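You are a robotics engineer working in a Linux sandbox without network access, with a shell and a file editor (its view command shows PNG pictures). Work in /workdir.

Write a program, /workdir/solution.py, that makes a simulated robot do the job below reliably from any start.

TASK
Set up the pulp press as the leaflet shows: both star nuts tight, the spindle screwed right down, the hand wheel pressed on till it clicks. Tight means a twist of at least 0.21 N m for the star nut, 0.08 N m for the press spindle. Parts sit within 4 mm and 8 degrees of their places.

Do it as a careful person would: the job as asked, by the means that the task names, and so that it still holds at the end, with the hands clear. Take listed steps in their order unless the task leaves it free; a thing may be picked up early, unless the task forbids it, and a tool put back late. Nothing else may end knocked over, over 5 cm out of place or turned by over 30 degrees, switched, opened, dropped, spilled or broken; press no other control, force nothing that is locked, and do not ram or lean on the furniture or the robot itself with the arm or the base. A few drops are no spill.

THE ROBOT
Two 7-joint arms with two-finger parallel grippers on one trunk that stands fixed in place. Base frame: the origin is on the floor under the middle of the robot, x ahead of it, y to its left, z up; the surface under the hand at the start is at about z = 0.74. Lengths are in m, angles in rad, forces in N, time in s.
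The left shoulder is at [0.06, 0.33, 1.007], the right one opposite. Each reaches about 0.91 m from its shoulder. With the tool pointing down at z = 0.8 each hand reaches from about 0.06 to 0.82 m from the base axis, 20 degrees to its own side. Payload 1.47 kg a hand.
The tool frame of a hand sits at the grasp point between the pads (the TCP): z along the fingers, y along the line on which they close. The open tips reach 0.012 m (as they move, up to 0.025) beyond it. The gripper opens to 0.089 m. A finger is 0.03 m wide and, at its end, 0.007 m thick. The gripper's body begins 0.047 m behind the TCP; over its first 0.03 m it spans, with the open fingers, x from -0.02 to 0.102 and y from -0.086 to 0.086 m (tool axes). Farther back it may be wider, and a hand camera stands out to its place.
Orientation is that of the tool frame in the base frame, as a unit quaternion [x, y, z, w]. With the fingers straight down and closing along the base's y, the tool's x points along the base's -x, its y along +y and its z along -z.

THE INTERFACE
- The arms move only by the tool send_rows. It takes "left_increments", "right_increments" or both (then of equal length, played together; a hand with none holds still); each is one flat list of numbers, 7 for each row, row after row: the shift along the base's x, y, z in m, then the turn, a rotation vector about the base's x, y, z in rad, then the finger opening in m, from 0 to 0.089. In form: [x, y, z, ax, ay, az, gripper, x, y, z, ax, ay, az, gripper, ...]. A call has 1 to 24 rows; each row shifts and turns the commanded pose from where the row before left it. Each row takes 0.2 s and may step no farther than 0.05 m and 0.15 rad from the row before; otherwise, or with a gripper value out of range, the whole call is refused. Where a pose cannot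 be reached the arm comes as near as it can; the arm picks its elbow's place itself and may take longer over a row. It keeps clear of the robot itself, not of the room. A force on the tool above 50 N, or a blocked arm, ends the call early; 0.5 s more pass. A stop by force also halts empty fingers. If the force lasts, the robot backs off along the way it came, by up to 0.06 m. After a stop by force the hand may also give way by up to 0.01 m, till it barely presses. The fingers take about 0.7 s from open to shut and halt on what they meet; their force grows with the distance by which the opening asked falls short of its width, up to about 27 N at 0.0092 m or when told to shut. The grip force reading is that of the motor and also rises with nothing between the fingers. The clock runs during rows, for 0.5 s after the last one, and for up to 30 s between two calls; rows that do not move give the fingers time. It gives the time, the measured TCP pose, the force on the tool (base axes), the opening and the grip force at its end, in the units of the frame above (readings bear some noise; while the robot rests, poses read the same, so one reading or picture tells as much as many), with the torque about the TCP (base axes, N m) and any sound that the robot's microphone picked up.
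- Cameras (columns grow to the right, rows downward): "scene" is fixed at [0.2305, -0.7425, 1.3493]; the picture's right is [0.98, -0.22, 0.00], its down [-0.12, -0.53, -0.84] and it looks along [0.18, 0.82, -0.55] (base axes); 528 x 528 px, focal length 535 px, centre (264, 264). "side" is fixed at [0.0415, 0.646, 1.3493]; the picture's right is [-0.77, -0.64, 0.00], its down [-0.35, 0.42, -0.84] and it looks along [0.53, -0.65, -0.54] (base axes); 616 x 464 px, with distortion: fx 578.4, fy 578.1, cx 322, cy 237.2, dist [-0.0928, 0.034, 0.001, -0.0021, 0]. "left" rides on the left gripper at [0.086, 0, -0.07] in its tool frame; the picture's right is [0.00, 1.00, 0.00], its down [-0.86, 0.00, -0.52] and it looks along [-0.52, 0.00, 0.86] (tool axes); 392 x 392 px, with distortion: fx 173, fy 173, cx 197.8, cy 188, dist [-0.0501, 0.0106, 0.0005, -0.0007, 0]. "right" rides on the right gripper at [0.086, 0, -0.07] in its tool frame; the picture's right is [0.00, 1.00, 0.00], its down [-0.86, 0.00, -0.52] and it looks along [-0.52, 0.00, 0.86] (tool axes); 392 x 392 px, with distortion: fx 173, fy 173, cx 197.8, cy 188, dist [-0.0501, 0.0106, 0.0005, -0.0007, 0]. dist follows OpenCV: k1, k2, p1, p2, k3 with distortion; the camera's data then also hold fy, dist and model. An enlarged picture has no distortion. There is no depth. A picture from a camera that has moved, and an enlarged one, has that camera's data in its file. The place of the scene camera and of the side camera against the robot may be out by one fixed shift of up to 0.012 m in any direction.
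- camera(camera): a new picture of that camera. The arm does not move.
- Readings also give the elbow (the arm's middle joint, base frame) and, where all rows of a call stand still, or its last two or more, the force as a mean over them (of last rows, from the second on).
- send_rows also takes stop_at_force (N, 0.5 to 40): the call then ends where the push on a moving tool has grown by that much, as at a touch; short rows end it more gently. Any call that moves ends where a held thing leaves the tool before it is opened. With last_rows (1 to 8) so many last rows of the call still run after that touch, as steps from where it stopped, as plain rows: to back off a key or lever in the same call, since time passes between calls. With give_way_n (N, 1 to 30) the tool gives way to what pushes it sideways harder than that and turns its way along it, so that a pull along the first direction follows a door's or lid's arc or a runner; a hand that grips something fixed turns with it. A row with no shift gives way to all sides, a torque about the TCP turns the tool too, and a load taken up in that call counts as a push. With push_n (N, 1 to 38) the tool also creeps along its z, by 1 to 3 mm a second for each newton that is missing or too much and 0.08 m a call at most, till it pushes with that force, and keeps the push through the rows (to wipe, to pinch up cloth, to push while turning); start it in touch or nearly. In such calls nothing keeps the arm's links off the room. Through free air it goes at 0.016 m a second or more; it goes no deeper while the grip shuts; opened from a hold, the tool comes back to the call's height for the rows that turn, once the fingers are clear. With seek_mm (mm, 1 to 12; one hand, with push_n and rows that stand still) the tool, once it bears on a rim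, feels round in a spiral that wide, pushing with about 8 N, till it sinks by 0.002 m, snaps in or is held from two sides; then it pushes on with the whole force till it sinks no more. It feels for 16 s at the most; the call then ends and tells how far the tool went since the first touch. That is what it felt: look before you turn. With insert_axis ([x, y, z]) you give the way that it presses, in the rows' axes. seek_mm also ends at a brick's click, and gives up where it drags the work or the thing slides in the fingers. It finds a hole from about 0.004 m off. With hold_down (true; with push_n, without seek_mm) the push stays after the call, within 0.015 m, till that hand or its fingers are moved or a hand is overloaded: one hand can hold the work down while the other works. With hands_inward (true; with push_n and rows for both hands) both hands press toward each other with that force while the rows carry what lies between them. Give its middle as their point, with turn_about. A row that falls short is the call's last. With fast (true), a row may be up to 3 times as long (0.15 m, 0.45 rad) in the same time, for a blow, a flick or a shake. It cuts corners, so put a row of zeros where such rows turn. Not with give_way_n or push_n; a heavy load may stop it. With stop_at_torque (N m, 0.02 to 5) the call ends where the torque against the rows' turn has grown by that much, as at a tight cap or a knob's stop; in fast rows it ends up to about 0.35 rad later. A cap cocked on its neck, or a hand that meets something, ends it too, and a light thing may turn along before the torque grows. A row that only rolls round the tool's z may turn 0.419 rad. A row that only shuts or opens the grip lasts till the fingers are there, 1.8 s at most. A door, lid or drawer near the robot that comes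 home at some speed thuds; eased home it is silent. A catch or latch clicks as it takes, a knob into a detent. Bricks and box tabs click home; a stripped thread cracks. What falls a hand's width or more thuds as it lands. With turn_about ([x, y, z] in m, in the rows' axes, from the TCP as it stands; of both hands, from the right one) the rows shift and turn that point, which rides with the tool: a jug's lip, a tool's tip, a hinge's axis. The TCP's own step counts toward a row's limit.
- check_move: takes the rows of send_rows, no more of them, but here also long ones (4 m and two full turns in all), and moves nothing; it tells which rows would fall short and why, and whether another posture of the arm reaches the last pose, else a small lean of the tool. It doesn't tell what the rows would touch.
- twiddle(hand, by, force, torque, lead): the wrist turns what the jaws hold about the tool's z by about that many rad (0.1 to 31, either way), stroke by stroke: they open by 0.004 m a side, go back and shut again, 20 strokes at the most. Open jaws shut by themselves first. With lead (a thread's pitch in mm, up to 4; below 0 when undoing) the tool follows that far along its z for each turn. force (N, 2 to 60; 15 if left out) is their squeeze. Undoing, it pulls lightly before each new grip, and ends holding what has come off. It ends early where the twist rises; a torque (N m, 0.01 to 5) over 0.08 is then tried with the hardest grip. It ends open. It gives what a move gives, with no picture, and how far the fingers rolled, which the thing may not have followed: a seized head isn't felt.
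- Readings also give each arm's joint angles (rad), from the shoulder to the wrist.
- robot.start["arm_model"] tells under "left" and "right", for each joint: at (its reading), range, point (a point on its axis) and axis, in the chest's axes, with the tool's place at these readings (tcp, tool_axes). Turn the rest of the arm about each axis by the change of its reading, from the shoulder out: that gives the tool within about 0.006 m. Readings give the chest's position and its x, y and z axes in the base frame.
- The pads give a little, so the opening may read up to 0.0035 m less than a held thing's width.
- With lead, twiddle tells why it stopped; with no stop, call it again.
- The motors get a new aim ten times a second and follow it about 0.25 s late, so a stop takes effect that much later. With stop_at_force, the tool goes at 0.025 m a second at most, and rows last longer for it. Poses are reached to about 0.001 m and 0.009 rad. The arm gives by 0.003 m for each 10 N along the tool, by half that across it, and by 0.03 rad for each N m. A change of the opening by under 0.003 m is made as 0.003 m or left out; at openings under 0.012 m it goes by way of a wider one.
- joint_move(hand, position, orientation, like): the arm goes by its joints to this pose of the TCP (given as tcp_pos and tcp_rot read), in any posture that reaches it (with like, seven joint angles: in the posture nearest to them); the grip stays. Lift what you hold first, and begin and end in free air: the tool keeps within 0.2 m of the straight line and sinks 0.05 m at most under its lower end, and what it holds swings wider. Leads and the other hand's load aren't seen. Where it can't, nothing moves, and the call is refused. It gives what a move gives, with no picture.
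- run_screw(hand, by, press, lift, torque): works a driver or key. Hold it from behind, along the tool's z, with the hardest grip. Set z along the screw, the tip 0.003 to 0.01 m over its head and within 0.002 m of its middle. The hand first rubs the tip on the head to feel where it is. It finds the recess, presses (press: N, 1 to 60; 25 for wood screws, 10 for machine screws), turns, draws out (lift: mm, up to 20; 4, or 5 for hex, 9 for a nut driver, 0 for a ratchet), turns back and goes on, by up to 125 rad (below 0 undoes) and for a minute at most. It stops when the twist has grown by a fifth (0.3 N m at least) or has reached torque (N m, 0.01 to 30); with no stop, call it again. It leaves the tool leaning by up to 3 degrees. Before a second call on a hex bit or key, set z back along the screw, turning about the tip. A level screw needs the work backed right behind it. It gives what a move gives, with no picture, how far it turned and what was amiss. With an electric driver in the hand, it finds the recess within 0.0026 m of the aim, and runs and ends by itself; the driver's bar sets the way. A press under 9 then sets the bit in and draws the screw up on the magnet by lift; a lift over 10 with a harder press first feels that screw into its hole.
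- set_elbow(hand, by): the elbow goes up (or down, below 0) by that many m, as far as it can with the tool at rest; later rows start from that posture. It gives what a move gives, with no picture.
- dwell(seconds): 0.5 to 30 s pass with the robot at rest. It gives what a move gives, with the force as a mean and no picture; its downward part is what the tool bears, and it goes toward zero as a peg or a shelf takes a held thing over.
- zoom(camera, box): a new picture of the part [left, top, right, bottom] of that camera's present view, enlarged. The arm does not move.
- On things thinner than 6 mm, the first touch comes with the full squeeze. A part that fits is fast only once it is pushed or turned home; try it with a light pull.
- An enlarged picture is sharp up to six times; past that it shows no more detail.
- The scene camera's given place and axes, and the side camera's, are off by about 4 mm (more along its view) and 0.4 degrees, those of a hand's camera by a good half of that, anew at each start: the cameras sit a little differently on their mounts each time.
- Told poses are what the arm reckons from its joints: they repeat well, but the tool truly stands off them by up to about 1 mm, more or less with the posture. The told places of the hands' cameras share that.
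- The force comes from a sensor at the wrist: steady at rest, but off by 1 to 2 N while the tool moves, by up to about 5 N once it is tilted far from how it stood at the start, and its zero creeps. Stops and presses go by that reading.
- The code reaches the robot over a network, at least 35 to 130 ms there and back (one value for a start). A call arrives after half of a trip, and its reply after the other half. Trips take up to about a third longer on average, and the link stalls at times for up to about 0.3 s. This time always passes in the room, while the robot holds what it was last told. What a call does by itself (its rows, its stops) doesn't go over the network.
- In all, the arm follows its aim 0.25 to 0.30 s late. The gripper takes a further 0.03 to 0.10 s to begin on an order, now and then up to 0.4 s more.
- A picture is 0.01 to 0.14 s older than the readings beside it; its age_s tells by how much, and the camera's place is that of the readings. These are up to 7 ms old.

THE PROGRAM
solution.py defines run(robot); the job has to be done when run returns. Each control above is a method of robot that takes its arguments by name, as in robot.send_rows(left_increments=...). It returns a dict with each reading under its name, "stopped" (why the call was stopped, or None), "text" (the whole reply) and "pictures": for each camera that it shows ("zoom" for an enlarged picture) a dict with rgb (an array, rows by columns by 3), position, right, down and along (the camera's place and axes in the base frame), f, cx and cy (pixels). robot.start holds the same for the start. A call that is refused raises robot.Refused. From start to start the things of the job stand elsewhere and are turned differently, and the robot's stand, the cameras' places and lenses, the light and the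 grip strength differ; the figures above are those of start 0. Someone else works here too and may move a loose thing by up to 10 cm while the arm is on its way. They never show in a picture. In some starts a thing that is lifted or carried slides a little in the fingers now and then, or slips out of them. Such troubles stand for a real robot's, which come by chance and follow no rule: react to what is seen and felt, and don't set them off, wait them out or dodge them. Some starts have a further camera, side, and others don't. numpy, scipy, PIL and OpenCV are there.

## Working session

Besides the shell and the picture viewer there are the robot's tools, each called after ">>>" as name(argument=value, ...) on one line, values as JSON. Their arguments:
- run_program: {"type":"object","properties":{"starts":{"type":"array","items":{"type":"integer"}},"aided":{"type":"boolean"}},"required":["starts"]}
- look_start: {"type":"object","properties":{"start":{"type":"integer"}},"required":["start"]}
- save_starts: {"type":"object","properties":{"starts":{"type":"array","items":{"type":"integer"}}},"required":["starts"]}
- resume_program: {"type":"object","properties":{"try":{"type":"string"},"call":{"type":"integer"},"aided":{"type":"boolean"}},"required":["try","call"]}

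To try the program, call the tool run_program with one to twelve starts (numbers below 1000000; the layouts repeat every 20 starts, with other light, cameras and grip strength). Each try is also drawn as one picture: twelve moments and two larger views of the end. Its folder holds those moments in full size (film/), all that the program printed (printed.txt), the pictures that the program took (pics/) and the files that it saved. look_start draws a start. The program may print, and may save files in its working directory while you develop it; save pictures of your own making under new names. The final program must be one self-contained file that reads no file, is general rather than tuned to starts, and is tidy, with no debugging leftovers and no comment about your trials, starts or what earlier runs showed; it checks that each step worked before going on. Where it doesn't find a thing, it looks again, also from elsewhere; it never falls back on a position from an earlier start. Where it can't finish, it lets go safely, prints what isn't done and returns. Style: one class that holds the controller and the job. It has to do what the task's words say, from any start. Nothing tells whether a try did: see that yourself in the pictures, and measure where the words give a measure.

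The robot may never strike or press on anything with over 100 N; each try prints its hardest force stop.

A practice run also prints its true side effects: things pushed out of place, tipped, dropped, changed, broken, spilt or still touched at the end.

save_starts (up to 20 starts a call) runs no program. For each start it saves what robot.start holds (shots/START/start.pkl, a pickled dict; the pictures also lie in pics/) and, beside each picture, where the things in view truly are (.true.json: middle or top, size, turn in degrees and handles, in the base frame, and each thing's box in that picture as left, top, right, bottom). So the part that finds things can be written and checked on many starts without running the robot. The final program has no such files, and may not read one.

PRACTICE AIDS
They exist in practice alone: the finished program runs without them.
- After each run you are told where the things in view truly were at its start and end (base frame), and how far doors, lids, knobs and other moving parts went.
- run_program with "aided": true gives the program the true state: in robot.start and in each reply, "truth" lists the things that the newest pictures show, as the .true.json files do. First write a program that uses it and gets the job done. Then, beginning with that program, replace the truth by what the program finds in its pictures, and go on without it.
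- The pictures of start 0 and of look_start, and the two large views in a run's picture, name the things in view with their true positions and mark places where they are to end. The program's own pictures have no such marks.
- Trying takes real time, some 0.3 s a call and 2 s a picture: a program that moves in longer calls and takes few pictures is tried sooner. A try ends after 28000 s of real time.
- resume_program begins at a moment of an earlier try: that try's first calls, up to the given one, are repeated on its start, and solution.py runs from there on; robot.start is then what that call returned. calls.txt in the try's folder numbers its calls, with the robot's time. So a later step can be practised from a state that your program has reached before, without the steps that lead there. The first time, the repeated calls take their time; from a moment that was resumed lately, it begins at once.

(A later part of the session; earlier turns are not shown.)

```bash
cd /workdir; cat src/b_vision.py
```

```text
    # ------------------------------------------------------------ seeing

    def make_view(self, hand, rgb, camera, focal, centre, tool, opening):
        """A picture with its geometry, and a coarse copy with colours and edge directions."""
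        image = np.log(cv2.GaussianBlur(rgb.astype(np.float32), (0, 0), 0.7) + 12)
        lens = np.array([[focal, 0, centre[0]], [0, focal, centre[1]], [0, 0, 1]])
        scale = min(1.0, 900 * (camera[2, 3] - TABLE - 0.03) / focal)
        small = cv2.resize(image, None, fx=scale, fy=scale, interpolation=cv2.INTER_AREA)
        along_u, along_v = (cv2.Sobel(small, cv2.CV_32F, *order) / 8 for order in ((1, 0), (0, 1)))
        strength = np.sqrt((along_u ** 2 + along_v ** 2).sum(2))
        angle = np.arctan2(2 * (along_u * along_v).sum(2), (along_u ** 2 - along_v ** 2).sum(2))
        strength = strength ** 2 / (strength ** 2 + 0.05 ** 2)
        ridges = [np.uint8(255 * strength * np.maximum(-np.cos(angle - step * TURN / 12), 0) ** 2)
                  for step in range(12)]
        ridges = np.stack([cv2.blur(cv2.dilate(ridge, np.ones((3, 3))), (3, 3)) for ridge in ridges])
        colour = np.dstack([small[..., 0] - small[..., 1], small[..., 2] - small[..., 1], small.mean(2)])
        return SimpleNamespace(hand=hand, image=image, camera=camera, lens=lens, tool=tool, opening=opening,
                               scale=scale, ridges=ridges, colour=colour.astype(np.float16), tints={})

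    def eye(self, view, error=None):
        """The camera's pose, corrected by what calibration has found."""
        error = self.camera_error[view.hand] if error is None else error
        return view.camera @ pose(error[:3], error[3:])

    def project(self, view, points, error=None):
        image = apply(inv(self.eye(view, error)), points) @ view.lens.T
        return image[..., :2] / np.maximum(image[..., 2:], 1e-3)

    def coarse_pixels(self, view, points):
        """Rows and columns in the coarse copy, and which of them lie in the picture."""
        pixels = self.project(view, points) * view.scale
        last = np.array(view.colour.shape[1::-1]) - 1
        column, row = np.moveaxis(np.clip(pixels, 0, last).astype(int), -1, 0)
        return row, column, ((pixels >= 0) & (pixels <= last)).all(-1)

    def mask(self, views, apart):
        """Notes for each pixel of the coarse copies the top of the highest known solid that shows there."""
        solids = [apply(item.pose, points) for item in self.things if item is not apart for points in item.shape.skins]
        for view in views:
            view.cover = np.zeros(view.colour.shape[:2], np.float32)
            for points in sorted(solids, key=lambda solid: solid[:, 2].max()):
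                pixels = np.clip(self.project(view, points) * view.scale, -9999, 9999).astype(np.int32)
                cv2.fillConvexPoly(view.cover, cv2.convexHull(pixels), float(points[:, 2].max()))

    def open_pixels(self, view, points):
        """Rows and columns in the coarse copy, which of them lie open, and how much each counts."""
        row, column, inside = self.coarse_pixels(view, points)
        clear = inside & (view.cover[row, column] < points[..., 2] + 0.002)
        return row, column, clear, 0.85 * clear + 0.15 * inside

    def tint(self, view, name):
        """How well each pixel of the coarse copy agrees with a colour, from 0 to 255."""
        if name not in view.tints:
            middle, spread = COLOURS[name]
            stray = (view.colour - self.table_colour[view.hand] - middle) / spread
            view.tints[name] = np.uint8(255 / (1 + ((stray ** 2).sum(2) / 4) ** 2))
        return view.tints[name]

    def learn_table_colour(self, hand, views):
        patch = grid(np.arange(0.4, 0.62, 0.005), np.arange(-0.3, 0.3, 0.005), [TABLE])
        samples = []
        for view in views:
            row, column, inside = self.coarse_pixels(view, patch)
            samples.append(view.colour[row[inside], column[inside]])
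        samples = np.concatenate(samples, dtype=float)
        blue = samples[:, 1] - samples[:, 0]
        self.table_colour[hand] = np.median(samples[blue > np.median(blue)], axis=0)

    @staticmethod
    def outline(form, eye):
        """The edges of a shape that show from an eye point given in its frame."""
        edges = [form.edges]
        for flank in form.flanks:
            towards, radius, half = (eye - flank.middle)[:2], flank.half[0], flank.half[2]
            if norm(towards) > 2 * radius:
                for side in (-1, 1):
                    angle = np.arctan2(towards[1], towards[0]) + side * np.arccos(radius / norm(towards))
                    middle = flank.middle + radius * np.array([np.cos(angle), np.sin(angle), 0])
                    edges.append(line(middle - (0, 0, half), middle + (0, 0, half)))
        edges = np.concatenate(edges)
        return edges[~hidden(edges[:, 0], eye, form.solids)]

    def match(self, form, poses, views, heart_only=False):
        """How well the shape agrees with the pictures at each of many poses, from 0 to 1."""
        if len(poses) > 2000:
            return np.concatenate([self.match(form, some, views, heart_only) for some in np.array_split(poses, 8)])
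        above = apply(inv(poses[0]), poses[0, :3, 3] + (0, 0, 0.5))
        edges = self.outline(form, above)
        edges = edges[::len(edges) // 60 + 1]
        turns, places = np.swapaxes(poses[:, :3, :3], 1, 2), poses[:, None, :3, 3]
        groups = form.colours[:1] if heart_only else form.colours
        total, seen = np.zeros((2, len(groups) + 1, len(poses)))
        for view in views:
            near = np.flatnonzero(self.coarse_pixels(view, places[:, 0])[2])
            for index, (name, points) in enumerate(groups):
                points = points[~hidden(points, above, form.solids)]
                row, column, clear, count = self.open_pixels(view, points @ turns[near] + places[near])
                total[index, near] += (self.tint(view, name)[row, column] * clear).mean(1)
                seen[index, near] += count.mean(1)
            if not heart_only:
                points = edges[:, 0] @ turns[near] + places[near]
                row, column, clear, count = self.open_pixels(view, points)
                way = self.project(view, points + 1e-3 * edges[:, 1] @ turns[near]) - self.project(view, points)
                step = np.round(np.arctan2(way[..., 1], way[..., 0]) * 12 / np.pi).astype(int) % 12
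                total[-1, near] += (view.ridges[step, row, column] * clear).mean(1)
                seen[-1, near] += count.mean(1)
        scores = total / 255 / np.maximum(seen, 0.8)
        scores = scores[0] if heart_only else scores[-1] * (0.1 + 0.9 * scores[:-1].mean(0))
        return scores * self.likelihood(places[:, 0])

    def likelihood(self, places):
        """How likely a part is at each place: less so far from the stand or far out."""
        stand = self.things[0].pose[:3, 3] if self.things else places
        beyond = np.maximum(norm((places - stand)[:, :2], axis=1) - 0.42, places[:, 0] - 0.7)
        return np.exp(-np.maximum(beyond, 0) / 0.15)

    def trace(self, view, form, place, reach, error, screens):
        """Looks across each edge of a shape for the nearest edge in the picture."""
        eye = self.eye(view, error)[:3, 3]
        edges = self.outline(form, apply(inv(place), eye))
        points = apply(place, edges[:, 0])
        pixels = self.project(view, points, error)
        way = self.project(view, apply(place, edges[:, 0] + 1e-4 * edges[:, 1]), error) - pixels
        way /= norm(way, axis=1, keepdims=True) + 1e-12
        size = np.median(apply(inv(self.eye(view, error)), points)[:, 2]) / view.lens[0, 0]
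        reach = np.clip(reach / abs(size), 2, 30)
        keep = ((pixels > 3) & (pixels < np.array(view.image.shape[1::-1]) - 3)).all(1)
        for where, solids in [(view.tool, gripper(view.opening)[:-4])] + screens:
            keep &= ~hidden(apply(inv(where), points), apply(inv(where), eye), solids)
        if keep.sum() < 8:
            return None
        pixels, way = pixels[keep], way[keep]
        across = way[:, ::-1] * (1, -1)
        steps = np.arange(-reach - 1.5, reach + 1.6, 0.5)
        profile = 0
        for aside in (-1.5, 0, 1.5):
            spots = (pixels + aside * way - 0.5)[:, None] + across[:, None] * steps[:, None]
            profile += cv2.remap(view.image, spots.astype(np.float32), None, cv2.INTER_CUBIC,
                                 borderMode=cv2.BORDER_REPLICATE) / 3
        slope = norm(profile[:, 2:] - profile[:, :-2], axis=2)
        before, middle, after = slope[:, :-2], slope[:, 1:-1], slope[:, 2:]
        peaks = np.where((middle >= before) & (middle >= after), middle, 0)
        best = np.arange(len(pixels)), (np.sqrt(peaks) * np.exp(-(steps[2:-2] / reach) ** 2)).argmax(1)
        bend = np.minimum((before - 2 * middle + after)[best], -1e-6)
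        offset = steps[2:-2][best[1]] + np.clip(0.25 * (before - after)[best] / bend, -0.5, 0.5)
        return SimpleNamespace(view=view, points=edges[keep, 0], found=pixels + across * offset[:, None],
                               across=across * size, blur=max(0.0003, 0.6 * size),
                               weight=np.clip((peaks[best] - 0.015) / 0.05, 0, 1))

    def fit(self, item, views, slack, axes=np.eye(4), reach=0.003, screens=(), calibrate=False):
        """Fits a thing's edges to the pictures. slack says how far it may be off in each of three
        shifts and three turns about the given axes. Gives the thing as seen, with the share of its
        edges that were found. With calibrate, the camera's own error is fitted as well."""
        hand, turn = views[0].hand, axes[:3, :3]
        spread = np.concatenate([slack, np.array([2, 2, 4, 4, 4, 4]) * 1e-3 * calibrate])
        free, values = np.flatnonzero(spread), np.concatenate([np.zeros(6), self.camera_error[hand] * calibrate])

        def placed(guess):
            moved = pose(turn=turn @ guess[3:6]) @ shifted(item.pose, -item.pose[:3, 3])
            return shifted(moved, item.pose[:3, 3] + turn @ guess[:3])

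        def misses(guess, traces):
            return np.concatenate([((self.project(t.view, apply(placed(guess), t.points),
                                                  guess[6:] if calibrate else None) - t.found) * t.across).sum(1)
                                   for t in traces])

        for window in np.geomspace(reach * 1.2, 0.0008, 7):
            traces = [self.trace(view, item.shape, placed(values), window, values[6:] if calibrate else None,
                                 list(screens)) for view in views]
            traces = [t for t in traces if t]
            if not traces:
                return thing(item.kind, item.pose, 0.0)
            miss = misses(values, traces)
            weight = np.concatenate([t.weight for t in traces])
            blur = np.concatenate([np.full(len(t.weight), t.blur) for t in traces])
            slopes = np.column_stack([(misses(values + 1e-5 * np.eye(12)[i], traces) - miss) / 1e-5 for i in free])
            step, prior = np.zeros(len(free)), 1 / spread[free] ** 2
            for _ in range(8):
                trust = weight / (1 + ((miss + slopes @ step) / np.maximum(blur, window / 4)) ** 2)
                weighted = slopes.T * trust / (3 * blur) ** 2
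                step = -np.linalg.solve(weighted @ slopes + np.diag(prior), weighted @ miss + prior * values[free])
            values[free] += step
        quality = np.mean(weight * (np.abs(miss + slopes @ step) < 1.5 * blur)) * min(1, len(miss) / 30)
        if calibrate:
            self.camera_error[hand] = values[6:]
        return thing(item.kind, placed(values), quality)

    def search(self, kind, views, low, high, rests, count):
        """Rough poses at which a kind of thing may lie between two corners of the table, best first."""
        form = SHAPES[kind]
        cells = grid(np.arange(low[0], high[0], 0.003), np.arange(low[1], high[1], 0.003), [TABLE])
        found = []
        for rest in rests:
            period = TURN if lean_of(rest) > 0.5 else form.period
            rough = np.arange(0, period, TURN / 30) if period > 2 and kind != 'pan' else [0]
            fine = np.arange(0, period or 0.01, 0.05)
            heart = self.match(form, self.poses_at(cells, [0], rest), views, heart_only=True)
            order = np.argsort(-heart)[:30000 // len(rough)]
            likely = cells[order[heart[order] >= max(0.4 * heart.max(), 0.05)]]
            if not len(likely):
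                continue
            scores = self.match(form, self.poses_at(likely, rough, rest), views).reshape(len(likely), -1).max(1)
            for _ in range(count):
                if scores.max() > 0.15:
                    cell = likely[scores.argmax()]
                    scores[norm(likely - cell, axis=1) < 0.015] = 0
                    poses = self.poses_at(cell + grid(*[np.linspace(-0.003, 0.003, 5)] * 2, [0]), fine, rest)
                    near = self.match(form, poses, views)
                    found.append(thing(kind, poses[near.argmax()], near.max()))
        return sorted(found, key=lambda item: -item.quality)

    @staticmethod
    def poses_at(places, yaws, rest):
        poses = np.tile([spin(yaw) @ rest for yaw in yaws], (len(places), 1, 1, 1))
        poses[..., :3, 3] += places[:, None]
        return poses.reshape(-1, 4, 4)

    def screens(self, *apart):
        """The things that may hide others."""
        return [(item.pose, item.shape.solids) for item in self.things if not any(item is own for own in apart)]

    def confirm(self, guess, views, apart=None):
        """Fits a thing that rests on something, and rates it by both its edges and its colours."""
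        loose = lean_of(guess.pose) > 0.5
        slack = (0.003, 0.003, 0.002, 0.1, 0.1, 0.1) if loose else (0.003, 0.003, 0, 0, 0, 0.1)
        points = apply(guess.pose, guess.shape.edges[:, 0])
        views = [view for view in views if self.open_pixels(view, points)[2].mean() > 0.5] or views
        seen = self.fit(guess, views, slack, screens=self.screens(apart))
        seen.quality = np.sqrt(seen.quality * self.match(seen.shape, seen.pose[None], views)[0])
        return seen

    def taken(self, guess, apart):
        """Whether a supposed thing would be inside or over one that is known."""
        heart = apply(guess.pose, guess.shape.colours[0][1]).mean(0)
        for other in self.things:
            if other is not apart and (other.kind != 'peg board' or guess.kind not in ('column', 'spindle', 'nut')):
                if norm(surface(other)[:, :2] - heart[:2], axis=1).min() < 0.006:
                    return True
        return any(ghost.kind == guess.kind and norm((ghost.pose - guess.pose)[:2, 3]) < 0.01 for ghost in self.ghosts)

    def find(self, kind, views, low, high, count=1, apart=None):
        """Things of a kind in the pictures that are not known ones, the surest first."""
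        self.mask(views, apart)
        guesses = self.search(kind, views, low, high, SHAPES[kind].rests, 2 * count + 4)
        guesses = [guess for guess in guesses if not self.taken(guess, apart)][:2 * count + 6]
        found = []
        for seen in sorted((self.confirm(guess, views, apart) for guess in guesses), key=lambda item: -item.quality):
            if all(norm((seen.pose - other.pose)[:2, 3]) > 0.02 for other in found):
                found.append(seen)
        return found[:count]

    def map_clutter(self, views):
        """For each cell of the table, how high something unknown may stand there: the space through
        which the bare table was seen is free."""
        levels = np.arange(TABLE + 0.005, 1.0, 0.01)
        cells = grid(*[np.arange(size) for size in MAP_SIZE]) * MAP_CELL + MAP_CORNER
        free = np.zeros((len(levels), len(cells)), bool)
        for view in views:
            bare = cv2.erode(self.tint(view, 'table'), np.ones((3, 3))) > 127
            for layer, level in zip(free, levels):
                row, column, inside = self.coarse_pixels(view, np.insert(cells, 2, level, axis=1))
                layer |= inside & bare[row, column]
        height = 0.01 * np.cumprod(~free, axis=0).sum(0)
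        known = cKDTree(np.concatenate([surface(item)[:, :2] for item in self.things]))
        height[known.query(cells, distance_upper_bound=0.015)[0] < 1] = 0
        self.clutter = height.reshape(MAP_SIZE)

    def clutter_at(self, points):
        cell = np.clip(np.round((points[..., :2] - MAP_CORNER) / MAP_CELL), 0, np.subtract(MAP_SIZE, 1)).astype(int)
        return self.clutter[cell[..., 0], cell[..., 1]]
```

```bash
cd /workdir; cat src/c_arm.py
```

```text
    # ------------------------------------------------------------ moving

    def call(self, control, **arguments):
        try:
            reply = getattr(self.robot, control)(**arguments)
        except self.robot.Refused as refusal:
            raise Setback(f'{control} was refused: {refusal}') from None
        if 'left_tcp_pos' in reply:
            self.now = reply
        self.clicked |= re.search('heard:.*(snap|click)', reply['text']) is not None
        return reply

    def tool(self, hand):
        return pose(self.now[hand + '_tcp_pos'], Rotation.from_quat(self.now[hand + '_tcp_rot']).as_rotvec())

    def width(self, hand):
        return self.now[hand + '_gripper_width']

    def forward(self, hand, angles):
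        """The tool's poses and Jacobians for rows of joint angles."""
        arm = self.arm[hand]
        chain = np.tile(np.eye(4), (len(angles), 1, 1))
        axes, points = [], []
        for axis, point, change in zip(arm.axes, arm.points, (angles - arm.at).T):
            axes.append(chain[:, :3, :3] @ axis)
            points.append(chain[:, :3, :3] @ point + chain[:, :3, 3])
            link = np.tile(np.eye(4), (len(angles), 1, 1))
            link[:, :3, :3] = Rotation.from_rotvec(np.outer(change, axis)).as_matrix()
            link[:, :3, 3] = point - link[:, :3, :3] @ point
            chain = chain @ link
        chain = chain @ arm.tool
        axes, levers = np.stack(axes, 1), chain[:, None, :3, 3] - np.stack(points, 1)
        return chain, np.concatenate([np.cross(axes, levers), axes], 2).transpose(0, 2, 1)

    def joints(self, hand, goals):
        """Joint angles for tool poses with the elbow up, and how far each set stays inside the limits."""
        goals, arm = np.reshape(goals, (-1, 4, 4)), self.arm[hand]
        wrist = goals[:, :3, 3] - 0.25 * goals[:, :3, 2] - arm.points[0]
        bearing, sense = np.arctan2(wrist[:, 1], wrist[:, 0]), arm.axes[0, 2]
        angles = np.tile([0, 0.1, 0, 1.9, 0, 1.2, 0], (len(goals), 1))
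        angles[:, 0], angles[:, 6] = sense * bearing, sense * (bearing - yaw_of(goals)) - np.pi
        for _ in range(30):
            tools, slopes = self.forward(hand, angles)
            slopes[:, :, 2] = 0
            miss = np.hstack([(goals - tools)[:, :3, 3], turn_between(tools, goals)])
            if np.abs(miss).max() < 1e-4:
                break
            across = slopes.transpose(0, 2, 1)
            step = (across @ np.linalg.solve(slopes @ across + 1e-4 * np.eye(6), miss[..., None]))[..., 0]
            angles += step * np.minimum(1, 0.4 / (np.abs(step).max(1, keepdims=True) + 1e-9))
        angles[:, 4::2] = wrapped(angles[:, 4::2])
        margin = np.minimum(angles - arm.limits[:, 0], arm.limits[:, 1] - angles).min(1)
        return angles, np.where(np.abs(miss).max(1) < 1e-3, margin, -1)

    def send(self, hand, rows, **options):
        """Plays rows, and tells why they were stopped, if they were."""
        for first in range(0, len(rows), 24):
            increments = {hand + '_increments': np.ravel(rows[first:first + 24]).tolist()}
            stopped = self.call('send_rows', **increments, **options)['stopped']
            if stopped:
                return stopped
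        return None

    def rows_through(self, hand, path, step=0.04, turn=0.14):
        rows = []
        for start, end in zip(path, path[1:]):
            shift, twist = (end - start)[:3, 3], turn_between(start, end)
            count = int(max(norm(shift) / step, norm(twist) / turn)) + 1
            rows += [[*shift / count, *twist / count, self.opening[hand]]] * count
        return rows

    def glide(self, hand, goal, step=0.04, **options):
        return self.send(hand, self.rows_through(hand, [self.tool(hand), goal], step), **options)

    def arrived(self, hand, goal, stopped):
        tool = self.tool(hand)
        if stopped or norm((tool - goal)[:3, 3]) > 0.008 or norm(turn_between(tool, goal)) > 0.06:
            raise Setback(f'the {hand} hand did not get there ({stopped or "out of reach"})')

    def move(self, hand, goal, step=0.04, exact=False, **options):
        """Goes in a straight line, and makes up for what it fell short: with exact, however little."""
        stopped = self.glide(hand, goal, step, **options)
        if not stopped and (exact or norm((self.tool(hand) - goal)[:3, 3]) > 0.004):
            stopped = self.glide(hand, goal, step)
        self.arrived(hand, goal, stopped)

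    def jump(self, hand, goal):
        angles, margin = self.joints(hand, goal)
        if margin[0] < -0.05:
            raise Setback(f'the {hand} hand cannot reach {goal[:3, 3].round(2)}')
        reply = self.call('joint_move', hand=hand, position=goal[:3, 3].tolist(), like=angles[0].tolist(),
                          orientation=Rotation.from_matrix(goal[:3, :3]).as_quat().tolist())
        self.arrived(hand, goal, reply['stopped'])

    def grip(self, hand, opening):
        self.opening[hand] = min(opening, WIDE_OPEN)
        self.send(hand, [[0, 0, 0, 0, 0, 0, self.opening[hand]]])

    def raised(self, tools, load=np.zeros((0, 3)), spare=0.0):
        """Tool poses lifted till the hand, and a load given by its points, pass over everything."""
        top = max([TABLE + ROD_TOP] + [surface(item)[:, 2].max() for item in self.things if item.placed])
        lowest = (tools[..., 2, :3] @ np.vstack([HAND_POINTS, load]).T).min(-1) + tools[..., 2, 3]
        lifted = tools.copy()
        lifted[..., 2, 3] += np.maximum(top + 0.02 + spare - lowest, 0)
        return lifted

    def rise(self, hand):
        """Takes the empty hand up to where it can travel, drawing it in where it must."""
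        goal = self.raised(self.tool(hand), spare=0.035)
        inward = (self.arm[hand].points[0] - goal[:3, 3]) * (1, 1, 0)
        if goal[2, 3] - self.tool(hand)[2, 3] > 0.004:
            ways = np.array([shifted(goal, share * inward) for share in (0, 0.02, 0.05, 0.1)])
            self.glide(hand, ways[(self.joints(hand, ways)[1] > -0.1).argmax()])

    def park(self, hand):
        if hand not in self.parked:
            self.rise(hand)
            self.jump(hand, spin(np.pi, (0.25, 0.46 * SIDE[hand], 1.05)) @ DOWN)
            self.parked.add(hand)

    def travel(self, hand, goal, opening=WIDE_OPEN):
        """Brings the empty hand to a pose from above, with the other one out of the way."""
        self.park(HANDS[1 - HANDS.index(hand)])
        self.parked.discard(hand)
        self.rise(hand)
        ways = np.array([self.raised(goal, spare=spare) for spare in (0.035, 0.02, 0)])
        self.jump(hand, ways[(self.joints(hand, ways)[1] > 0).argmax()])
        self.opening[hand] = min(opening, WIDE_OPEN)
        self.move(hand, goal, exact=True)

    def carry(self, hand, goal, load):
        """Brings a load to a pose from above, along the way that the joints would take."""
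        start, end = self.raised(np.array([self.tool(hand), goal]), load)
        self.move(hand, start, 0.025)
        angles = self.joints(hand, [start, end])[0]
        path = self.forward(hand, np.linspace(*angles, int(np.abs(np.diff(angles, axis=0)).max() / 0.09) + 2))[0]
        path = [self.tool(hand), *self.raised(path[1:-1], load), end]
        stopped = self.send(hand, self.rows_through(hand, path))
        if not stopped and np.abs(self.now[hand + '_joint angles'] - angles[1]).max() > 0.35:
            self.jump(hand, end)
        self.arrived(hand, end, stopped)
        self.move(hand, goal, 0.025, exact=True)

    # ------------------------------------------------------------ planning

    def clearance(self, tools, solids, points):
        """How near the given solids of the hand come to the points, at each tool pose."""
        middles, halves = (np.array([solid[index] for solid in solids]) for index in (0, 1))
        gaps = np.full(len(tools), 0.03)
        for index, tool in enumerate(tools):
            local = (points - tool[:3, 3]) @ tool[:3, :3]
            local = local[((local > (middles - halves).min(0) - 0.03) & (local < (middles + halves).max(0) + 0.03)).all(1)]
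            if len(local):
                outside = np.maximum(np.abs(local[:, None] - middles) - halves, 0)
                gaps[index] = min(0.03, np.sqrt((outside ** 2).sum(2).min()))
        return gaps

    def strain(self, hand, tools, opening, others, lifts):
        """What speaks against each tool pose; infinite where it cannot be. lifts: the same poses, raised."""
        margin = self.joints(hand, np.concatenate([tools, lifts]))[1].reshape(2, -1).min(0)
        lowest = (tools[:, 2, :3] @ HAND_POINTS[HAND_POINTS[:, 2] < -0.04].T).min(1) + tools[:, 2, 3]
        able = (margin > 0) & (lowest > TABLE + 0.008)
        cost = np.full(len(tools), np.inf)
        if able.any():
            tools, solids = tools[able], gripper(opening)
            near = others[norm(others - tools[0, :3, 3], axis=1) < 0.4]
            gap = np.minimum(self.clearance(tools, solids[:4], near), self.clearance(tools, solids[4:], near) - 0.002)
            points = HAND_POINTS @ np.swapaxes(tools[:, :3, :3], 1, 2) + tools[:, None, :3, 3]
            height = points[..., 2] - TABLE
            crowding = ((self.clutter_at(points) > height) * np.exp(-height / 0.07)).mean(1)
            shunned = sum(3 * (norm(turn_between(tools, tool), axis=1) < 0.3) for side, tool in self.shunned
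                          if side == hand and norm((tool - tools[0])[:3, 3]) < 0.05)
            astray = np.maximum(-SIDE[hand] * tools[:, 1, 3] - 0.05, 0)
            cost[able] = (np.where(gap > 0.001, 6 * np.exp(-gap / 0.003), np.inf) + 40 * crowding + shunned + 8 * astray
                          + 4 * np.arccos(np.clip(-tools[:, 2, 2], -1, 1)) ** 2 + np.exp(-margin[able] / 0.15))
        return cost

    def obstacles(self, *apart):
        return np.concatenate([surface(item) for item in self.things if not any(item is own for own in apart)])

    @staticmethod
    def pinch(point, yaw, tilt, width, depth=0.0, roll=0.0):
        """A tool pose, tilted about the closing line, whose pads reach that far beyond a point."""
        aside = np.clip(0.012 * np.sin(tilt), -0.006, 0.006)
        tool = spin(yaw, point) @ pose(turn=(roll, 0, 0)) @ pose(turn=(0, tilt, 0)) @ DOWN
        return tool @ pose((aside, 0, depth - tip_of(width)))

    def upright_grasps(self, item, tilts=TILTS):
        hold = HOLDS[item.kind]
        return np.array([item.pose @ self.pinch((x, y, hold.reach + 0.009 * abs(np.sin(tilt))), yaw, tilt, hold.width)
                         for tilt in tilts for x, y, yaw in hold.sites])

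    def crosswise_grasps(self, item, along, width, radius):
        """Grasps across a lying thing, at a point along its axis."""
        axis, point = item.pose[:3, 2], apply(item.pose, (0, 0, along))
        yaw = np.arctan2(axis[1], axis[0])
        tools = []
        for flip, tilt, roll in grid([0, np.pi], np.linspace(-0.8, 0.8, 9), [0, -0.2, 0.2]):
            room = radius - 0.002 - 0.009 * abs(np.sin(tilt)) - (width / 2 + 0.007) * abs(roll)
            if room > 0.003:
                tools.append(self.pinch(point, yaw + flip, tilt, width, min(room / np.cos(tilt), 0.01), roll))
        return np.array(tools)

    def grasps(self, item):
        """Tool poses at which a part can be taken for fitting it."""
        width = HOLDS[item.kind].width
        if lean_of(item.pose) < 0.5:
            return self.upright_grasps(item)
        return self.crosswise_grasps(item, 0 if item.kind == 'spindle' else 0.07, width, width / 2)

    @staticmethod
    def face_grasps(item):
        """Grasps of a lying spindle by the two faces of its collar, which need no room beside it."""
        back = 0.0072 + tip_of(COLLAR)
        tools = np.array([item.pose @ spin(angle) @ pose((aside, -back, 0), (-np.pi / 2, 0, 0)) @ spin(flip)
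                          for angle, aside, flip in grid(np.arange(36) * TURN / 36, np.linspace(-0.008, 0.008, 5), [0, np.pi])])
        return tools[tools[:, 2, 2] < -0.75]

    def plan(self, item, grasps, width, seats, sight, prices=0):
        """The cheapest way to take a part by one of the grasps and to bring it to one of the seats."""
        others, own = self.obstacles(item), surface(item)
        body = self.clearance(grasps, gripper(WIDE_OPEN)[6:], own) > 0.003
        loads = [apply(inv(grasp), own[::5]) for grasp in grasps]
        lifts = np.array([self.raised(grasp, load) for grasp, load in zip(grasps, loads)])
        picks = []
        for hand in HANDS:
            for play, price in ((0.016, 0), (0.008, 1)):
                opening = min(width + play, WIDE_OPEN)
                costs = self.strain(hand, grasps, opening, others, lifts) + price
                picks += [(cost, index, hand, opening) for index, cost in enumerate(costs)
                          if np.isfinite(cost) and body[index]]
        best, judged = None, set()
        for cost, index, hand, opening in sorted(picks):
            if best and cost >= best.cost:
                break
            tools = seats @ inv(item.pose) @ grasps[index]
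            sameness = hand, np.sort(tools[:, :3, 2:].round(4), axis=0).tobytes(), np.sort(tools[:, 0, 0].round(3)).tobytes()
            if sameness in judged:
                continue
            above = self.raised(shifted(tools, (0, 0, sight)), loads[index])
            judged.add(sameness)
            costs = self.strain(hand, tools, min(width + 0.01, WIDE_OPEN), others, above) + prices
            if np.isfinite(costs.min()) and (not best or cost + costs.min() < best.cost):
                best = SimpleNamespace(cost=cost + costs.min(), hand=hand, opening=opening, width=width,
                                       held=inv(grasps[index]) @ item.pose, seat=seats[costs.argmin()])
        return best

    def free_seats(self, item):
        """Poses of a part at an open spot of the table that both hands reach."""
        cells = grid(np.arange(0.3, 0.66, 0.01), np.arange(-0.3, 0.3, 0.01))
        busy = np.vstack([self.obstacles(item)[:, :2], np.argwhere(self.clutter > 0) * MAP_CELL + MAP_CORNER])
        reach = np.max([norm(cells - arm.points[0, :2], axis=1) for arm in self.arm.values()], axis=0)
        room = np.minimum(cKDTree(busy).query(cells)[0], 0.09) - 0.1 * np.maximum(reach, 0.6)
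        room -= 0.01 * norm(cells - item.pose[:2, 3], axis=1)
        points = surface(item)
        middle = (*(points.min(0) + points.max(0))[:2] / 2, points[:, 2].min())
        return np.array([spin(yaw, (*cells[room.argmax()], TABLE)) @ shifted(item.pose, np.negative(middle))
                         for yaw in np.arange(12) * TURN / 12])

    def plan_strokes(self, item, travel):
        """The hand, and its poses along the longest arc over which it can turn a part clockwise."""
        others, hold, best = self.obstacles(item), HOLDS[item.kind], None
        yaws = -np.arange(72) * TURN / 72
        for tilt in (0, 0.12, -0.12, 0.24, -0.24, 0.36, -0.36):
            point = item.pose[:3, 3] + (0, 0, hold.reach + 0.009 * abs(np.sin(tilt)))
            tools = np.array([self.pinch(point, yaw, tilt, hold.width) for yaw in yaws])
            for hand in HANDS:
                cost = self.strain(hand, shifted(tools, (0, 0, -travel)), hold.width + 0.012, others, self.raised(tools))
                for first in np.flatnonzero((cost < 3) & ~(np.roll(cost, 1) < 3)):
                    count = min((np.roll(cost, -first) < 3).argmin(), 37 if tilt else 62)
                    worth = count * (0.5 if tilt else 1) - 20 * abs(tilt)
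                    if count > 10 and (not best or worth > best[0]):
                        best = worth, hand, np.roll(tools, -first, axis=0)[:count]
            if best and best[0] > 20:
                break
        if not best:
            raise Setback(f'there is no room to turn the {item.kind}')
        return best[1:]
```

```bash
cd /workdir; cat src/d_job.py src/z_tail.py
```

```text
    # ------------------------------------------------------------ looking about

    @staticmethod
    def camera_pose(picture):
        matrix = pose(picture['position'])
        matrix[:3, :3] = np.column_stack([picture['right'], picture['down'], picture['along']])
        return matrix

    def snap(self, hand, box):
        picture = self.call('zoom', camera=hand, box=[float(edge) for edge in box])['pictures']['zoom']
        return self.make_view(hand, picture['rgb'], self.camera_pose(picture), picture['f'],
                              (picture['cx'], picture['cy']), self.tool(hand), self.width(hand))

    def look(self, hand, points, border=0.01):
        """An enlarged picture that takes in the points."""
        optics = self.optics[hand]
        local = apply(inv(self.tool(hand) @ optics.mount), points)
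        depth = np.maximum(local[:, 2:], 0.02)
        pixels = optics.centre + optics.focal * local[:, :2] / depth
        low = np.clip((pixels - optics.focal * border / depth).min(0), 0, optics.size)
        high = np.clip((pixels + optics.focal * border / depth).max(0), 0, optics.size)
        half = np.clip((high - low).max() / 2, optics.size / 12, optics.size / 2)
        middle = np.clip((low + high) / 2, half, optics.size - half)
        return self.snap(hand, [*middle - half, *middle + half])

    def lookout(self, hand, point, roll, height):
        """An upright tool pose as nearly over a point as the arm comes, with the wrist rolled so far."""
        shoulder = self.arm[hand].points[0, :2]
        away = point[:2] - shoulder
        place = shoulder + away * np.clip(norm(away), 0.26, 0.63) / norm(away)
        return spin(np.arctan2(away[1], away[0]) + np.pi + roll, (*place, height)) @ DOWN

    def nearer_hand(self, point):
        return 'left' if point[1] > 0 else 'right'

    def survey(self, hand, shift=0.0):
        """Pictures of the hand's half of the table."""
        views, size = [], self.optics[hand].size
        for x, y in ((0.36, 0.30), (0.56, 0.30), (0.58, 0.10), (0.40, 0.08)):
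            self.travel(hand, spin(-SIDE[hand] * np.pi / 2, (x + shift, SIDE[hand] * (y + shift), 1.04)) @ DOWN)
            views += [self.snap(hand, np.array(box) * size) for box in ((0, 0, 0.56, 0.56), (0.44, 0, 1, 0.56))]
        self.learn_table_colour(hand, views)
        return views

    def calibrate(self, hand, stand):
        """Looks at the stand from all round, to learn how the camera sits and where the stand is."""
        views = []
        for roll, height in ((-2.4, 1.0), (-0.8, 0.97), (0.8, 1.0), (2.4, 0.97)):
            self.travel(hand, self.lookout(hand, stand.pose[:3, 3], roll, height))
            views.append(self.look(hand, surface(stand)))
        trials = []
        for along, nod in grid([0, -0.004, 0.004], [0, -0.005, 0.005]):
            self.camera_error[hand] = np.array([0, 0, along, nod, 0, 0])
            seen = self.fit(stand, views, (0.01, 0.01, 0, 0, 0, 0.1), reach=0.004, calibrate=True)
            trials.append((seen.quality, seen.pose, self.camera_error[hand]))
        quality, stand.pose, self.camera_error[hand] = max(trials, key=lambda trial: trial[0])
        if quality < 0.45:
            raise Setback('the stand is not where it seemed to be')
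        return views

    def take_stock(self, shift):
        """Finds the stand, the parts and all else that stands on the table."""
        views = self.survey('right', shift) + self.survey('left', shift)
        self.things = []
        self.things = self.find('stand', views, *WORK_AREA)
        if not self.things:
            raise Setback('the stand is not to be seen')
        for hand in HANDS:
            views += self.calibrate(hand, self.things[0])
        for kind, count in STOCK.items():
            self.things += [item for item in self.find(kind, views, *WORK_AREA, count) if item.quality > 0.4]
        self.map_clutter(views)

    def search_table(self, kind, shift):
        """Goes over the whole table again for a part that is missing."""
        for side in HANDS if kind in ('cup', 'pan', 'basket', 'plate') else HANDS[::-1]:
            found = self.find(kind, self.survey(side, shift), *WORK_AREA)
            if found and found[0].quality > 0.4:
                self.things += found
                return found[0]
        raise Setback(f'the {kind} is not to be seen')

    def recheck(self, item, views, span):
        """Brings a loose part's pose up to date if the pictures show it within that span."""
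        middle = item.pose[:2, 3]
        seen = self.find(item.kind, views, middle - span, middle + span, apart=item)
        seen = max(seen + [self.confirm(item, views, item)], key=lambda other: other.quality)
        if seen.quality > 0.5:
            item.pose = seen.pose
        return seen.quality > 0.5

    def inspect(self, item):
        """Looks closely at a loose part from two sides, and round about it if it has gone."""
        for span in (0.02, 0.13, 0.02):
            middle = item.pose[:3, 3]
            hand, views = self.nearer_hand(middle), []
            for roll in (-1.4, 1.4):
                self.travel(hand, self.lookout(hand, middle, roll, 0.97 + 0.4 * span))
                views.append(self.look(hand, surface(item), span))
            if self.recheck(item, views, span):
                if span < 0.1:
                    return
            elif span > 0.1:
                break
        self.ghosts.append(item)
        self.things = [other for other in self.things if other is not item]
        raise Setback(f'the {item.kind} is not where it seemed to be')

    def host(self, step):
        """The thing that a part goes onto."""
        if step.host == 'rods':
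            return thing('rods', self.things[0].pose)
        return next(item for item in self.things if item.kind == step.host and (item.placed or item is self.things[0]))

    @staticmethod
    def seat_on(host, step):
        return spin(yaw_of(host.pose), host.pose[:3, 3]) @ pose(step.seat)

    # ------------------------------------------------------------ taking and setting down

    def check_hold(self, plan):
        if abs(self.width(plan.hand) - plan.width) > 0.003:
            self.load = None
            raise Setback(f'the {plan.hand} hand does not hold the part')

    def pick(self, item, plan):
        """Takes a part as planned, after a last look at it, and lifts it clear."""
        hand, believed = plan.hand, item.pose
        grasp = item.pose @ inv(plan.held)
        self.travel(hand, shifted(grasp, (0, 0, max(0.06, 0.88 - grasp[2, 3]))), plan.opening)
        view = self.look(hand, surface(item))
        if lean_of(item.pose) > 0.5:
            seen = self.fit(item, [view], (0.001, 0.001, 0.0005, 0.02, 0.02, 0.03), screens=self.screens(item))
            found, item.pose = seen.quality > 0.4, seen.pose
        else:
            found = self.recheck(item, [view], 0.008)
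        if not found or norm((item.pose - believed)[:3, 3]) > 0.008:
            raise Setback(f'the {item.kind} has moved')
        if not item.shape.period and lean_of(item.pose) < 0.5 or item.kind == 'nut':
            item.pose = shifted(believed, (item.pose - believed)[:3, 3])
        elif item.kind == 'beam' and abs(wrapped(yaw_of(item.pose) - yaw_of(believed))) > 2:
            item.pose = item.pose @ spin(np.pi)
        grasp = item.pose @ inv(plan.held)
        self.shunned.append((hand, grasp))
        self.move(hand, shifted(grasp, (0, 0, 0.05)))
        self.move(hand, grasp, 0.005, exact=True, stop_at_force=10)
        plan.held = inv(self.tool(hand)) @ item.pose
        plan.held[1, 3] = (inv(grasp) @ item.pose)[1, 3]
        self.grip(hand, max(plan.width - SQUEEZE, 0))
        self.check_hold(plan)
        self.shunned.pop()
        self.load = SimpleNamespace(item=item, plan=plan, home=item.pose)
        self.move(hand, shifted(self.tool(hand), (0, 0, 0.04)), 0.01)
        self.check_hold(plan)

    def bring(self, item, plan, place):
        self.carry(plan.hand, place @ inv(plan.held), apply(plan.held, item.shape.skin))
        self.check_hold(plan)

    def see_load(self, item, plan):
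        """Measures how the part sits in the fingers, where it may have slid or swung."""
        tool = self.tool(plan.hand)
        guess = thing(item.kind, tool @ plan.held)
        views = [self.look(plan.hand, surface(guess))]
        seen = self.fit(guess, views, (0.001, 0.0005, 0.001, 0.01, 0.02, 0.01), tool, 0.002)
        for slide in (0.003, 0.006, 0.009, 0.012):
            slid = thing(item.kind, shifted(guess.pose, (0, 0, -slide)))
            other = self.fit(slid, views, (0.001, 0.0005, 0.002, 0.01, 0.1, 0.01), tool, 0.002)
            if other.quality > seen.quality + 0.1:
                seen = other
        if seen.quality > 0.4:
            plan.held = inv(tool) @ seen.pose

    def see_seat(self, item, plan, step):
        """Measures where the part has to go, with the camera that also sees the part."""
        host = self.host(step)
        seat = self.seat_on(host, step)
        points = apply(host.pose, host.shape.edges[:, 0])
        if item.kind != 'beam':
            points = points[norm((points - seat[:3, 3])[:, :2], axis=1) < (0.1 if item.kind == 'pan' else 0.06)]
        screens = self.screens(item, host) + [(self.tool(plan.hand) @ plan.held, item.shape.solids)]
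        if step.host == 'rods':
            screens = screens[1:]
        seen = self.fit(host, [self.look(plan.hand, points, 0.015)], (0.0015, 0.0015, 0, 0, 0, 0.01), screens=screens)
        if seen.quality < 0.35:
            raise Setback(f'the {step.host} is not where it was')
        return self.seat_on(seen, step) @ inv(seat) @ plan.seat

    def lower(self, plan, seat, entry, seek=False):
        """Lowers the load till it bears on something; tells how high it then is over its seat."""
        hand, goal = plan.hand, seat @ inv(plan.held)
        self.move(hand, shifted(goal, (0, 0, entry + 0.006)), 0.015, exact=True)
        self.glide(hand, shifted(goal, (0, 0, -0.004)), 0.003, stop_at_force=7)
        self.check_hold(plan)
        if seek and self.tool(hand)[2, 3] - goal[2, 3] > max(entry - 0.005, 0.0035):
            self.send(hand, [[0] * 7] * 2, push_n=8, seek_mm=4, insert_axis=[0, 0, -1])
            depth = goal[2, 3] - 0.004 - self.tool(hand)[2, 3]
            self.glide(hand, shifted(self.tool(hand), (0, 0, depth)), 0.003, stop_at_force=7)
            self.check_hold(plan)
        return self.tool(hand)[2, 3] - goal[2, 3]

    def release(self, item, plan):
        hand = plan.hand
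        item.pose = self.tool(hand) @ plan.held
        self.grip(hand, plan.width + 0.01)
        self.load = None
        self.move(hand, shifted(self.tool(hand), (0, 0, 0.04)), 0.015)

    def set_down(self, item, plan, place):
        self.bring(item, plan, shifted(place, (0, 0, 0.05)))
        self.lower(plan, place, 0.03)
        self.release(item, plan)

    def recover(self):
        """Gets back to empty hands in free air; what is still held goes back where it came from."""
        try:
            if self.load:
                self.check_hold(self.load.plan)
                self.set_down(self.load.item, self.load.plan, self.load.home)
        except Setback:
            if self.load:
                hand = self.load.plan.hand
                self.glide(hand, shifted(self.tool(hand), (0, 0, -0.3)), 0.004, stop_at_force=7)
                self.grip(hand, self.width(hand) + 0.01)
        self.load = None
        for hand in set(HANDS) - self.parked:
            if self.width(hand) > self.opening[hand] + 0.002:
                self.grip(hand, self.width(hand) + 0.01)
            self.rise(hand)

    # ------------------------------------------------------------ the steps

    def plan_shunt(self, item, step):
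        """A way to lay a part on an open spot, turned so that it can be taken from there for fitting."""
        seats, home, prices = self.free_seats(item), item.pose, []
        for item.pose in seats:
            onward = self.plan_step(item, step)
            prices.append(onward.cost if onward else np.inf)
        item.pose = home
        plans = [self.plan(item, self.grasps(item), HOLDS[item.kind].width, seats, 0.05, prices)]
        if item.kind == 'spindle' and lean_of(item.pose) > 0.5:
            plans.append(self.plan(item, self.face_grasps(item), COLLAR, seats, 0.05, prices))
        return min(filter(None, plans), key=lambda plan: plan.cost, default=None)

    def plan_step(self, item, step):
        period = item.shape.period if item.kind in ('pan', 'beam') else TURN / 24
        seat = self.seat_on(self.host(step), step)
        seats = np.array([seat @ spin(yaw) for yaw in np.arange(0, TURN - 0.01, period)])
        return self.plan(item, self.grasps(item), HOLDS[item.kind].width, seats, step.sight)

    def fit_part(self, item, step):
        """Takes a part, puts it on its seat and makes sure that it sits there."""
        plan = self.plan_step(item, step)
        if not plan or plan.cost > 7:
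            detour = self.plan_shunt(item, step)
            if detour and (not plan or detour.cost + 1 < plan.cost):
                self.pick(item, detour)
                self.set_down(item, detour, detour.seat)
                self.inspect(item)
                plan = self.plan_step(item, step)
        if not plan:
            raise Setback(f'the {item.kind} cannot be brought to its place')
        self.pick(item, plan)
        above = shifted(plan.seat, (0, 0, step.sight))
        inward = np.sign(above[:3, 1] @ (self.arm[plan.hand].points[0] - above[:3, 3]))
        vantage = above @ pose((0, inward * step.aside, 0))
        self.bring(item, plan, vantage)
        for attempt in range(3):
            self.see_load(item, plan)
            seat = self.see_seat(item, plan, step)
            if step.aside:
                self.move(plan.hand, above @ inv(plan.held), 0.02)
            threaded = step.entry - 0.012 if step.host == 'rods' else 0
            if self.lower(plan, seat, step.entry, seek=attempt > 0) < max(threaded, 0.0035):
                break
            self.move(plan.hand, shifted(seat, (0, 0, step.sight)) @ inv(plan.held), 0.01)
            self.move(plan.hand, vantage @ inv(plan.held), 0.02, exact=True)
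        else:
            self.shunned.append((plan.hand, plan.seat @ inv(plan.held)))
            raise Setback(f'the {item.kind} does not go down')
        self.release(item, plan)
        self.check_seat(item, plan.hand, seat)

    def check_seat(self, item, hand, seat):
        """Looks from two sides whether a part that was let go sits on its seat."""
        points, middle = apply(seat, item.shape.skin), seat[:3, 3]
        views = [self.look(hand, points)]
        roll = wrapped(yaw_of(self.tool(hand)) - yaw_of(self.lookout(hand, middle, 0, 1)))
        self.travel(hand, self.lookout(hand, middle, roll - 2.2 * np.sign(roll), max(0.96, middle[2] + 0.08)))
        views.append(self.look(hand, points))
        guesses = [seat @ spin(turn) for turn in np.arange(3) * TURN / 18] if item.kind == 'nut' else [seat]
        guesses += [shifted(guess, (0, 0, 0.004)) for guess in guesses]
        seen = max((self.fit(thing(item.kind, guess), views, (0.003, 0.003, 0.003, 0.05, 0.05, 0.2),
                             screens=self.screens(item)) for guess in guesses), key=lambda other: other.quality)
        miss = seen.pose[:3, 3] - middle
        if seen.quality > 0.4:
            item.pose = seen.pose
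        if seen.quality < 0.4 or norm(miss[:2]) > 0.003 or miss[2] > 0.003 or lean_of(seen.pose) > 0.1:
            raise Setback(f'the {item.kind} does not sit as it should')
        item.pose, item.placed = spin(yaw_of(seen.pose), (*seen.pose[:2, 3], middle[2])), True

    def stroke(self, hand, arc, sink, pace, torque):
        """Grips, turns along the arc while sinking, and lets go; gives the angle turned and whether
        the twist rose by that torque."""
        path = [shifted(tool, (0, 0, -share * sink)) for tool, share in zip(arc, np.linspace(0, 1, len(arc)))]
        self.grip(hand, 0)
        stopped = self.send(hand, self.arc_rows(hand, path, pace), stop_at_torque=torque)
        return (yaw_of(arc[0]) - yaw_of(self.tool(hand)) + 0.2) % TURN - 0.2, bool(stopped)

    def arc_rows(self, hand, path, pace):
        """Rows along poses that lie round one upright axis, each of at most that angle."""
        upright = lean_of(path[0]) < 0.03
        every = int((min(pace, 0.4) if upright else min(pace, 0.14)) / (TURN / 72)) or 1
        path = list(path[:-1:every]) + [path[-1]]
        return self.rows_through(hand, path, turn=min(pace, 0.41) if upright else min(pace, 0.14))

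    def screw(self, item):
        """Turns a nut or the spindle down, stroke by stroke, till it is tight."""
        thread, width = THREADS[item.kind], HOLDS[item.kind].width
        hand, arc = self.plan_strokes(item, thread.travel)
        top = item.pose
        self.travel(hand, shifted(arc[0], (0, 0, 0.045)), width + 0.012)
        seen = self.fit(item, [self.look(hand, surface(item))], (0.001, 0.001, 0, 0, 0, 0.1), screens=self.screens(item))
        arc = shifted(arc, (seen.pose - top)[:3, 3] * (seen.quality > 0.5))
        turned, firm = 0.0, 0
        while firm < thread.proofs:
            if turned > 3 * TURN + 1.5 * thread.travel / thread.lead:
                raise Setback(f'the {item.kind} does not get tight')
            depth = min(turned * thread.lead, thread.travel)
            start = shifted(arc, (0, 0, -depth))
            self.move(hand, start[0], 0.005, exact=True)
            sink = min((len(arc) - 1) * TURN / 72 * thread.lead, thread.travel - depth)
            angle, stopped = self.stroke(hand, start, sink, 0.41 if turned < thread.free else 0.07, thread.touch)
            if abs(self.width(hand) - width) > 0.0035:
                raise Setback(f'the {item.kind} is not between the fingers')
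            turned += angle
            self.swing_back(hand, start, width)
            while stopped and firm < thread.proofs:
                self.move(hand, shifted(arc[0], (0, 0, -min(turned * thread.lead, thread.travel))), 0.005, exact=True)
                stopped = self.tighten(hand, item, arc)
                firm = firm + 1 if stopped else 0
                self.swing_back(hand, start, width)
        item.pose = shifted(top, (0, 0, -thread.travel))
        self.move(hand, shifted(self.tool(hand), (0, 0, 0.05)), 0.015)

    def swing_back(self, hand, arc, width):
        self.grip(hand, width + 0.012)
        here = self.tool(hand)
        index = np.abs(wrapped(yaw_of(arc) - yaw_of(here))).argmin()
        if index:
            self.send(hand, self.arc_rows(hand, arc[index::-1], 0.41))

    def tighten(self, hand, item, arc):
        """Turns on by small steps with the full grip; tells whether the twist asked for was felt."""
        thread, axis = THREADS[item.kind], item.pose[:3, 3]
        rest = self.twist(hand, axis)
        self.grip(hand, 0)
        twists = []
        for _ in range(int(min(thread.sweep, (len(arc) - 1) * TURN / 72) / thread.nudge)):
            here = self.tool(hand)
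            self.glide(hand, spin(-thread.nudge, axis) @ shifted(here, -axis))
            twists.append(self.twist(hand, axis) - rest)
            if min(twists[-2:]) > thread.most and len(twists) > 1:
                break
        return max(twists) > thread.tight and np.mean(twists[-5:]) > thread.tight / 3

    def twist(self, hand, axis):
        """The torque on the tool about the upright through a point."""
        lever = self.tool(hand)[:3, 3] - axis
        return (self.now[hand + '_wrist_torque'] + np.cross(lever, self.now[hand + '_force']))[2]

    def press_home(self, item):
        """Presses on the wheel's hub with the shut fingers till it clicks."""
        hub = apply(item.pose, (0, 0, 0.015))
        tools = np.array([self.pinch(hub, yaw, tilt, 0) for tilt in (0, 0.12, -0.12, 0.24, -0.24)
                          for yaw in np.arange(24) * TURN / 24])
        costs = np.array([self.strain(hand, tools, 0, self.obstacles(item), self.raised(tools)) for hand in HANDS])
        if not np.isfinite(costs.min()):
            raise Setback('the hand wheel is out of reach')
        hand, tool = HANDS[costs.min(1).argmin()], tools[costs.min(0).argmin()]
        self.travel(hand, shifted(tool, (0, 0, 0.03)), 0)
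        self.grip(hand, 0)
        self.move(hand, shifted(tool, (0, 0, 0.005)), 0.01, exact=True)
        self.send(hand, [[0] * 7] * 15, push_n=38)
        self.move(hand, shifted(tool, (0, 0, 0.04)), 0.015)
        if not self.clicked:
            raise Setback('the hand wheel did not click')

    def place(self, step):
        """Does one step of the leaflet, with fresh tries after a setback."""
        item, self.clicked = None, False
        for attempt in range(7):
            try:
                if not (item and item.placed):
                    loose = [other for other in self.things if other.kind == step.kind and not other.placed]
                    item = loose[0] if loose else self.search_table(step.kind, 0.02 * (attempt % 3 - 1))
                    if attempt or item.kind == 'spindle':
                        self.inspect(item)
                    self.fit_part(item, step)
                if step.kind in THREADS:
                    self.screw(item)
                if step.kind == 'wheel' and not self.clicked:
                    self.press_home(item)
                return True
            except Setback as setback:
                print(f'{step.kind}: {setback}')
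                self.recover()
        return False

    def prepare(self):
        for hand in HANDS:
            self.rise(hand)
        for shift in (0, 0.03, -0.03):
            try:
                self.take_stock(shift)
                return True
            except Setback as setback:
                print(setback)
        return False

    def work(self):
        left = list(STEPS)
        try:
            if self.prepare():
                while left and self.place(left[0]):
                    left.pop(0)
            for hand in HANDS:
                self.park(hand)
        except Setback as setback:
            print(setback)
        print('Not done: ' + ', '.join(step.kind for step in left) if left else 'The press is set up.')


def run(robot):
    PressJob(robot).work()
```

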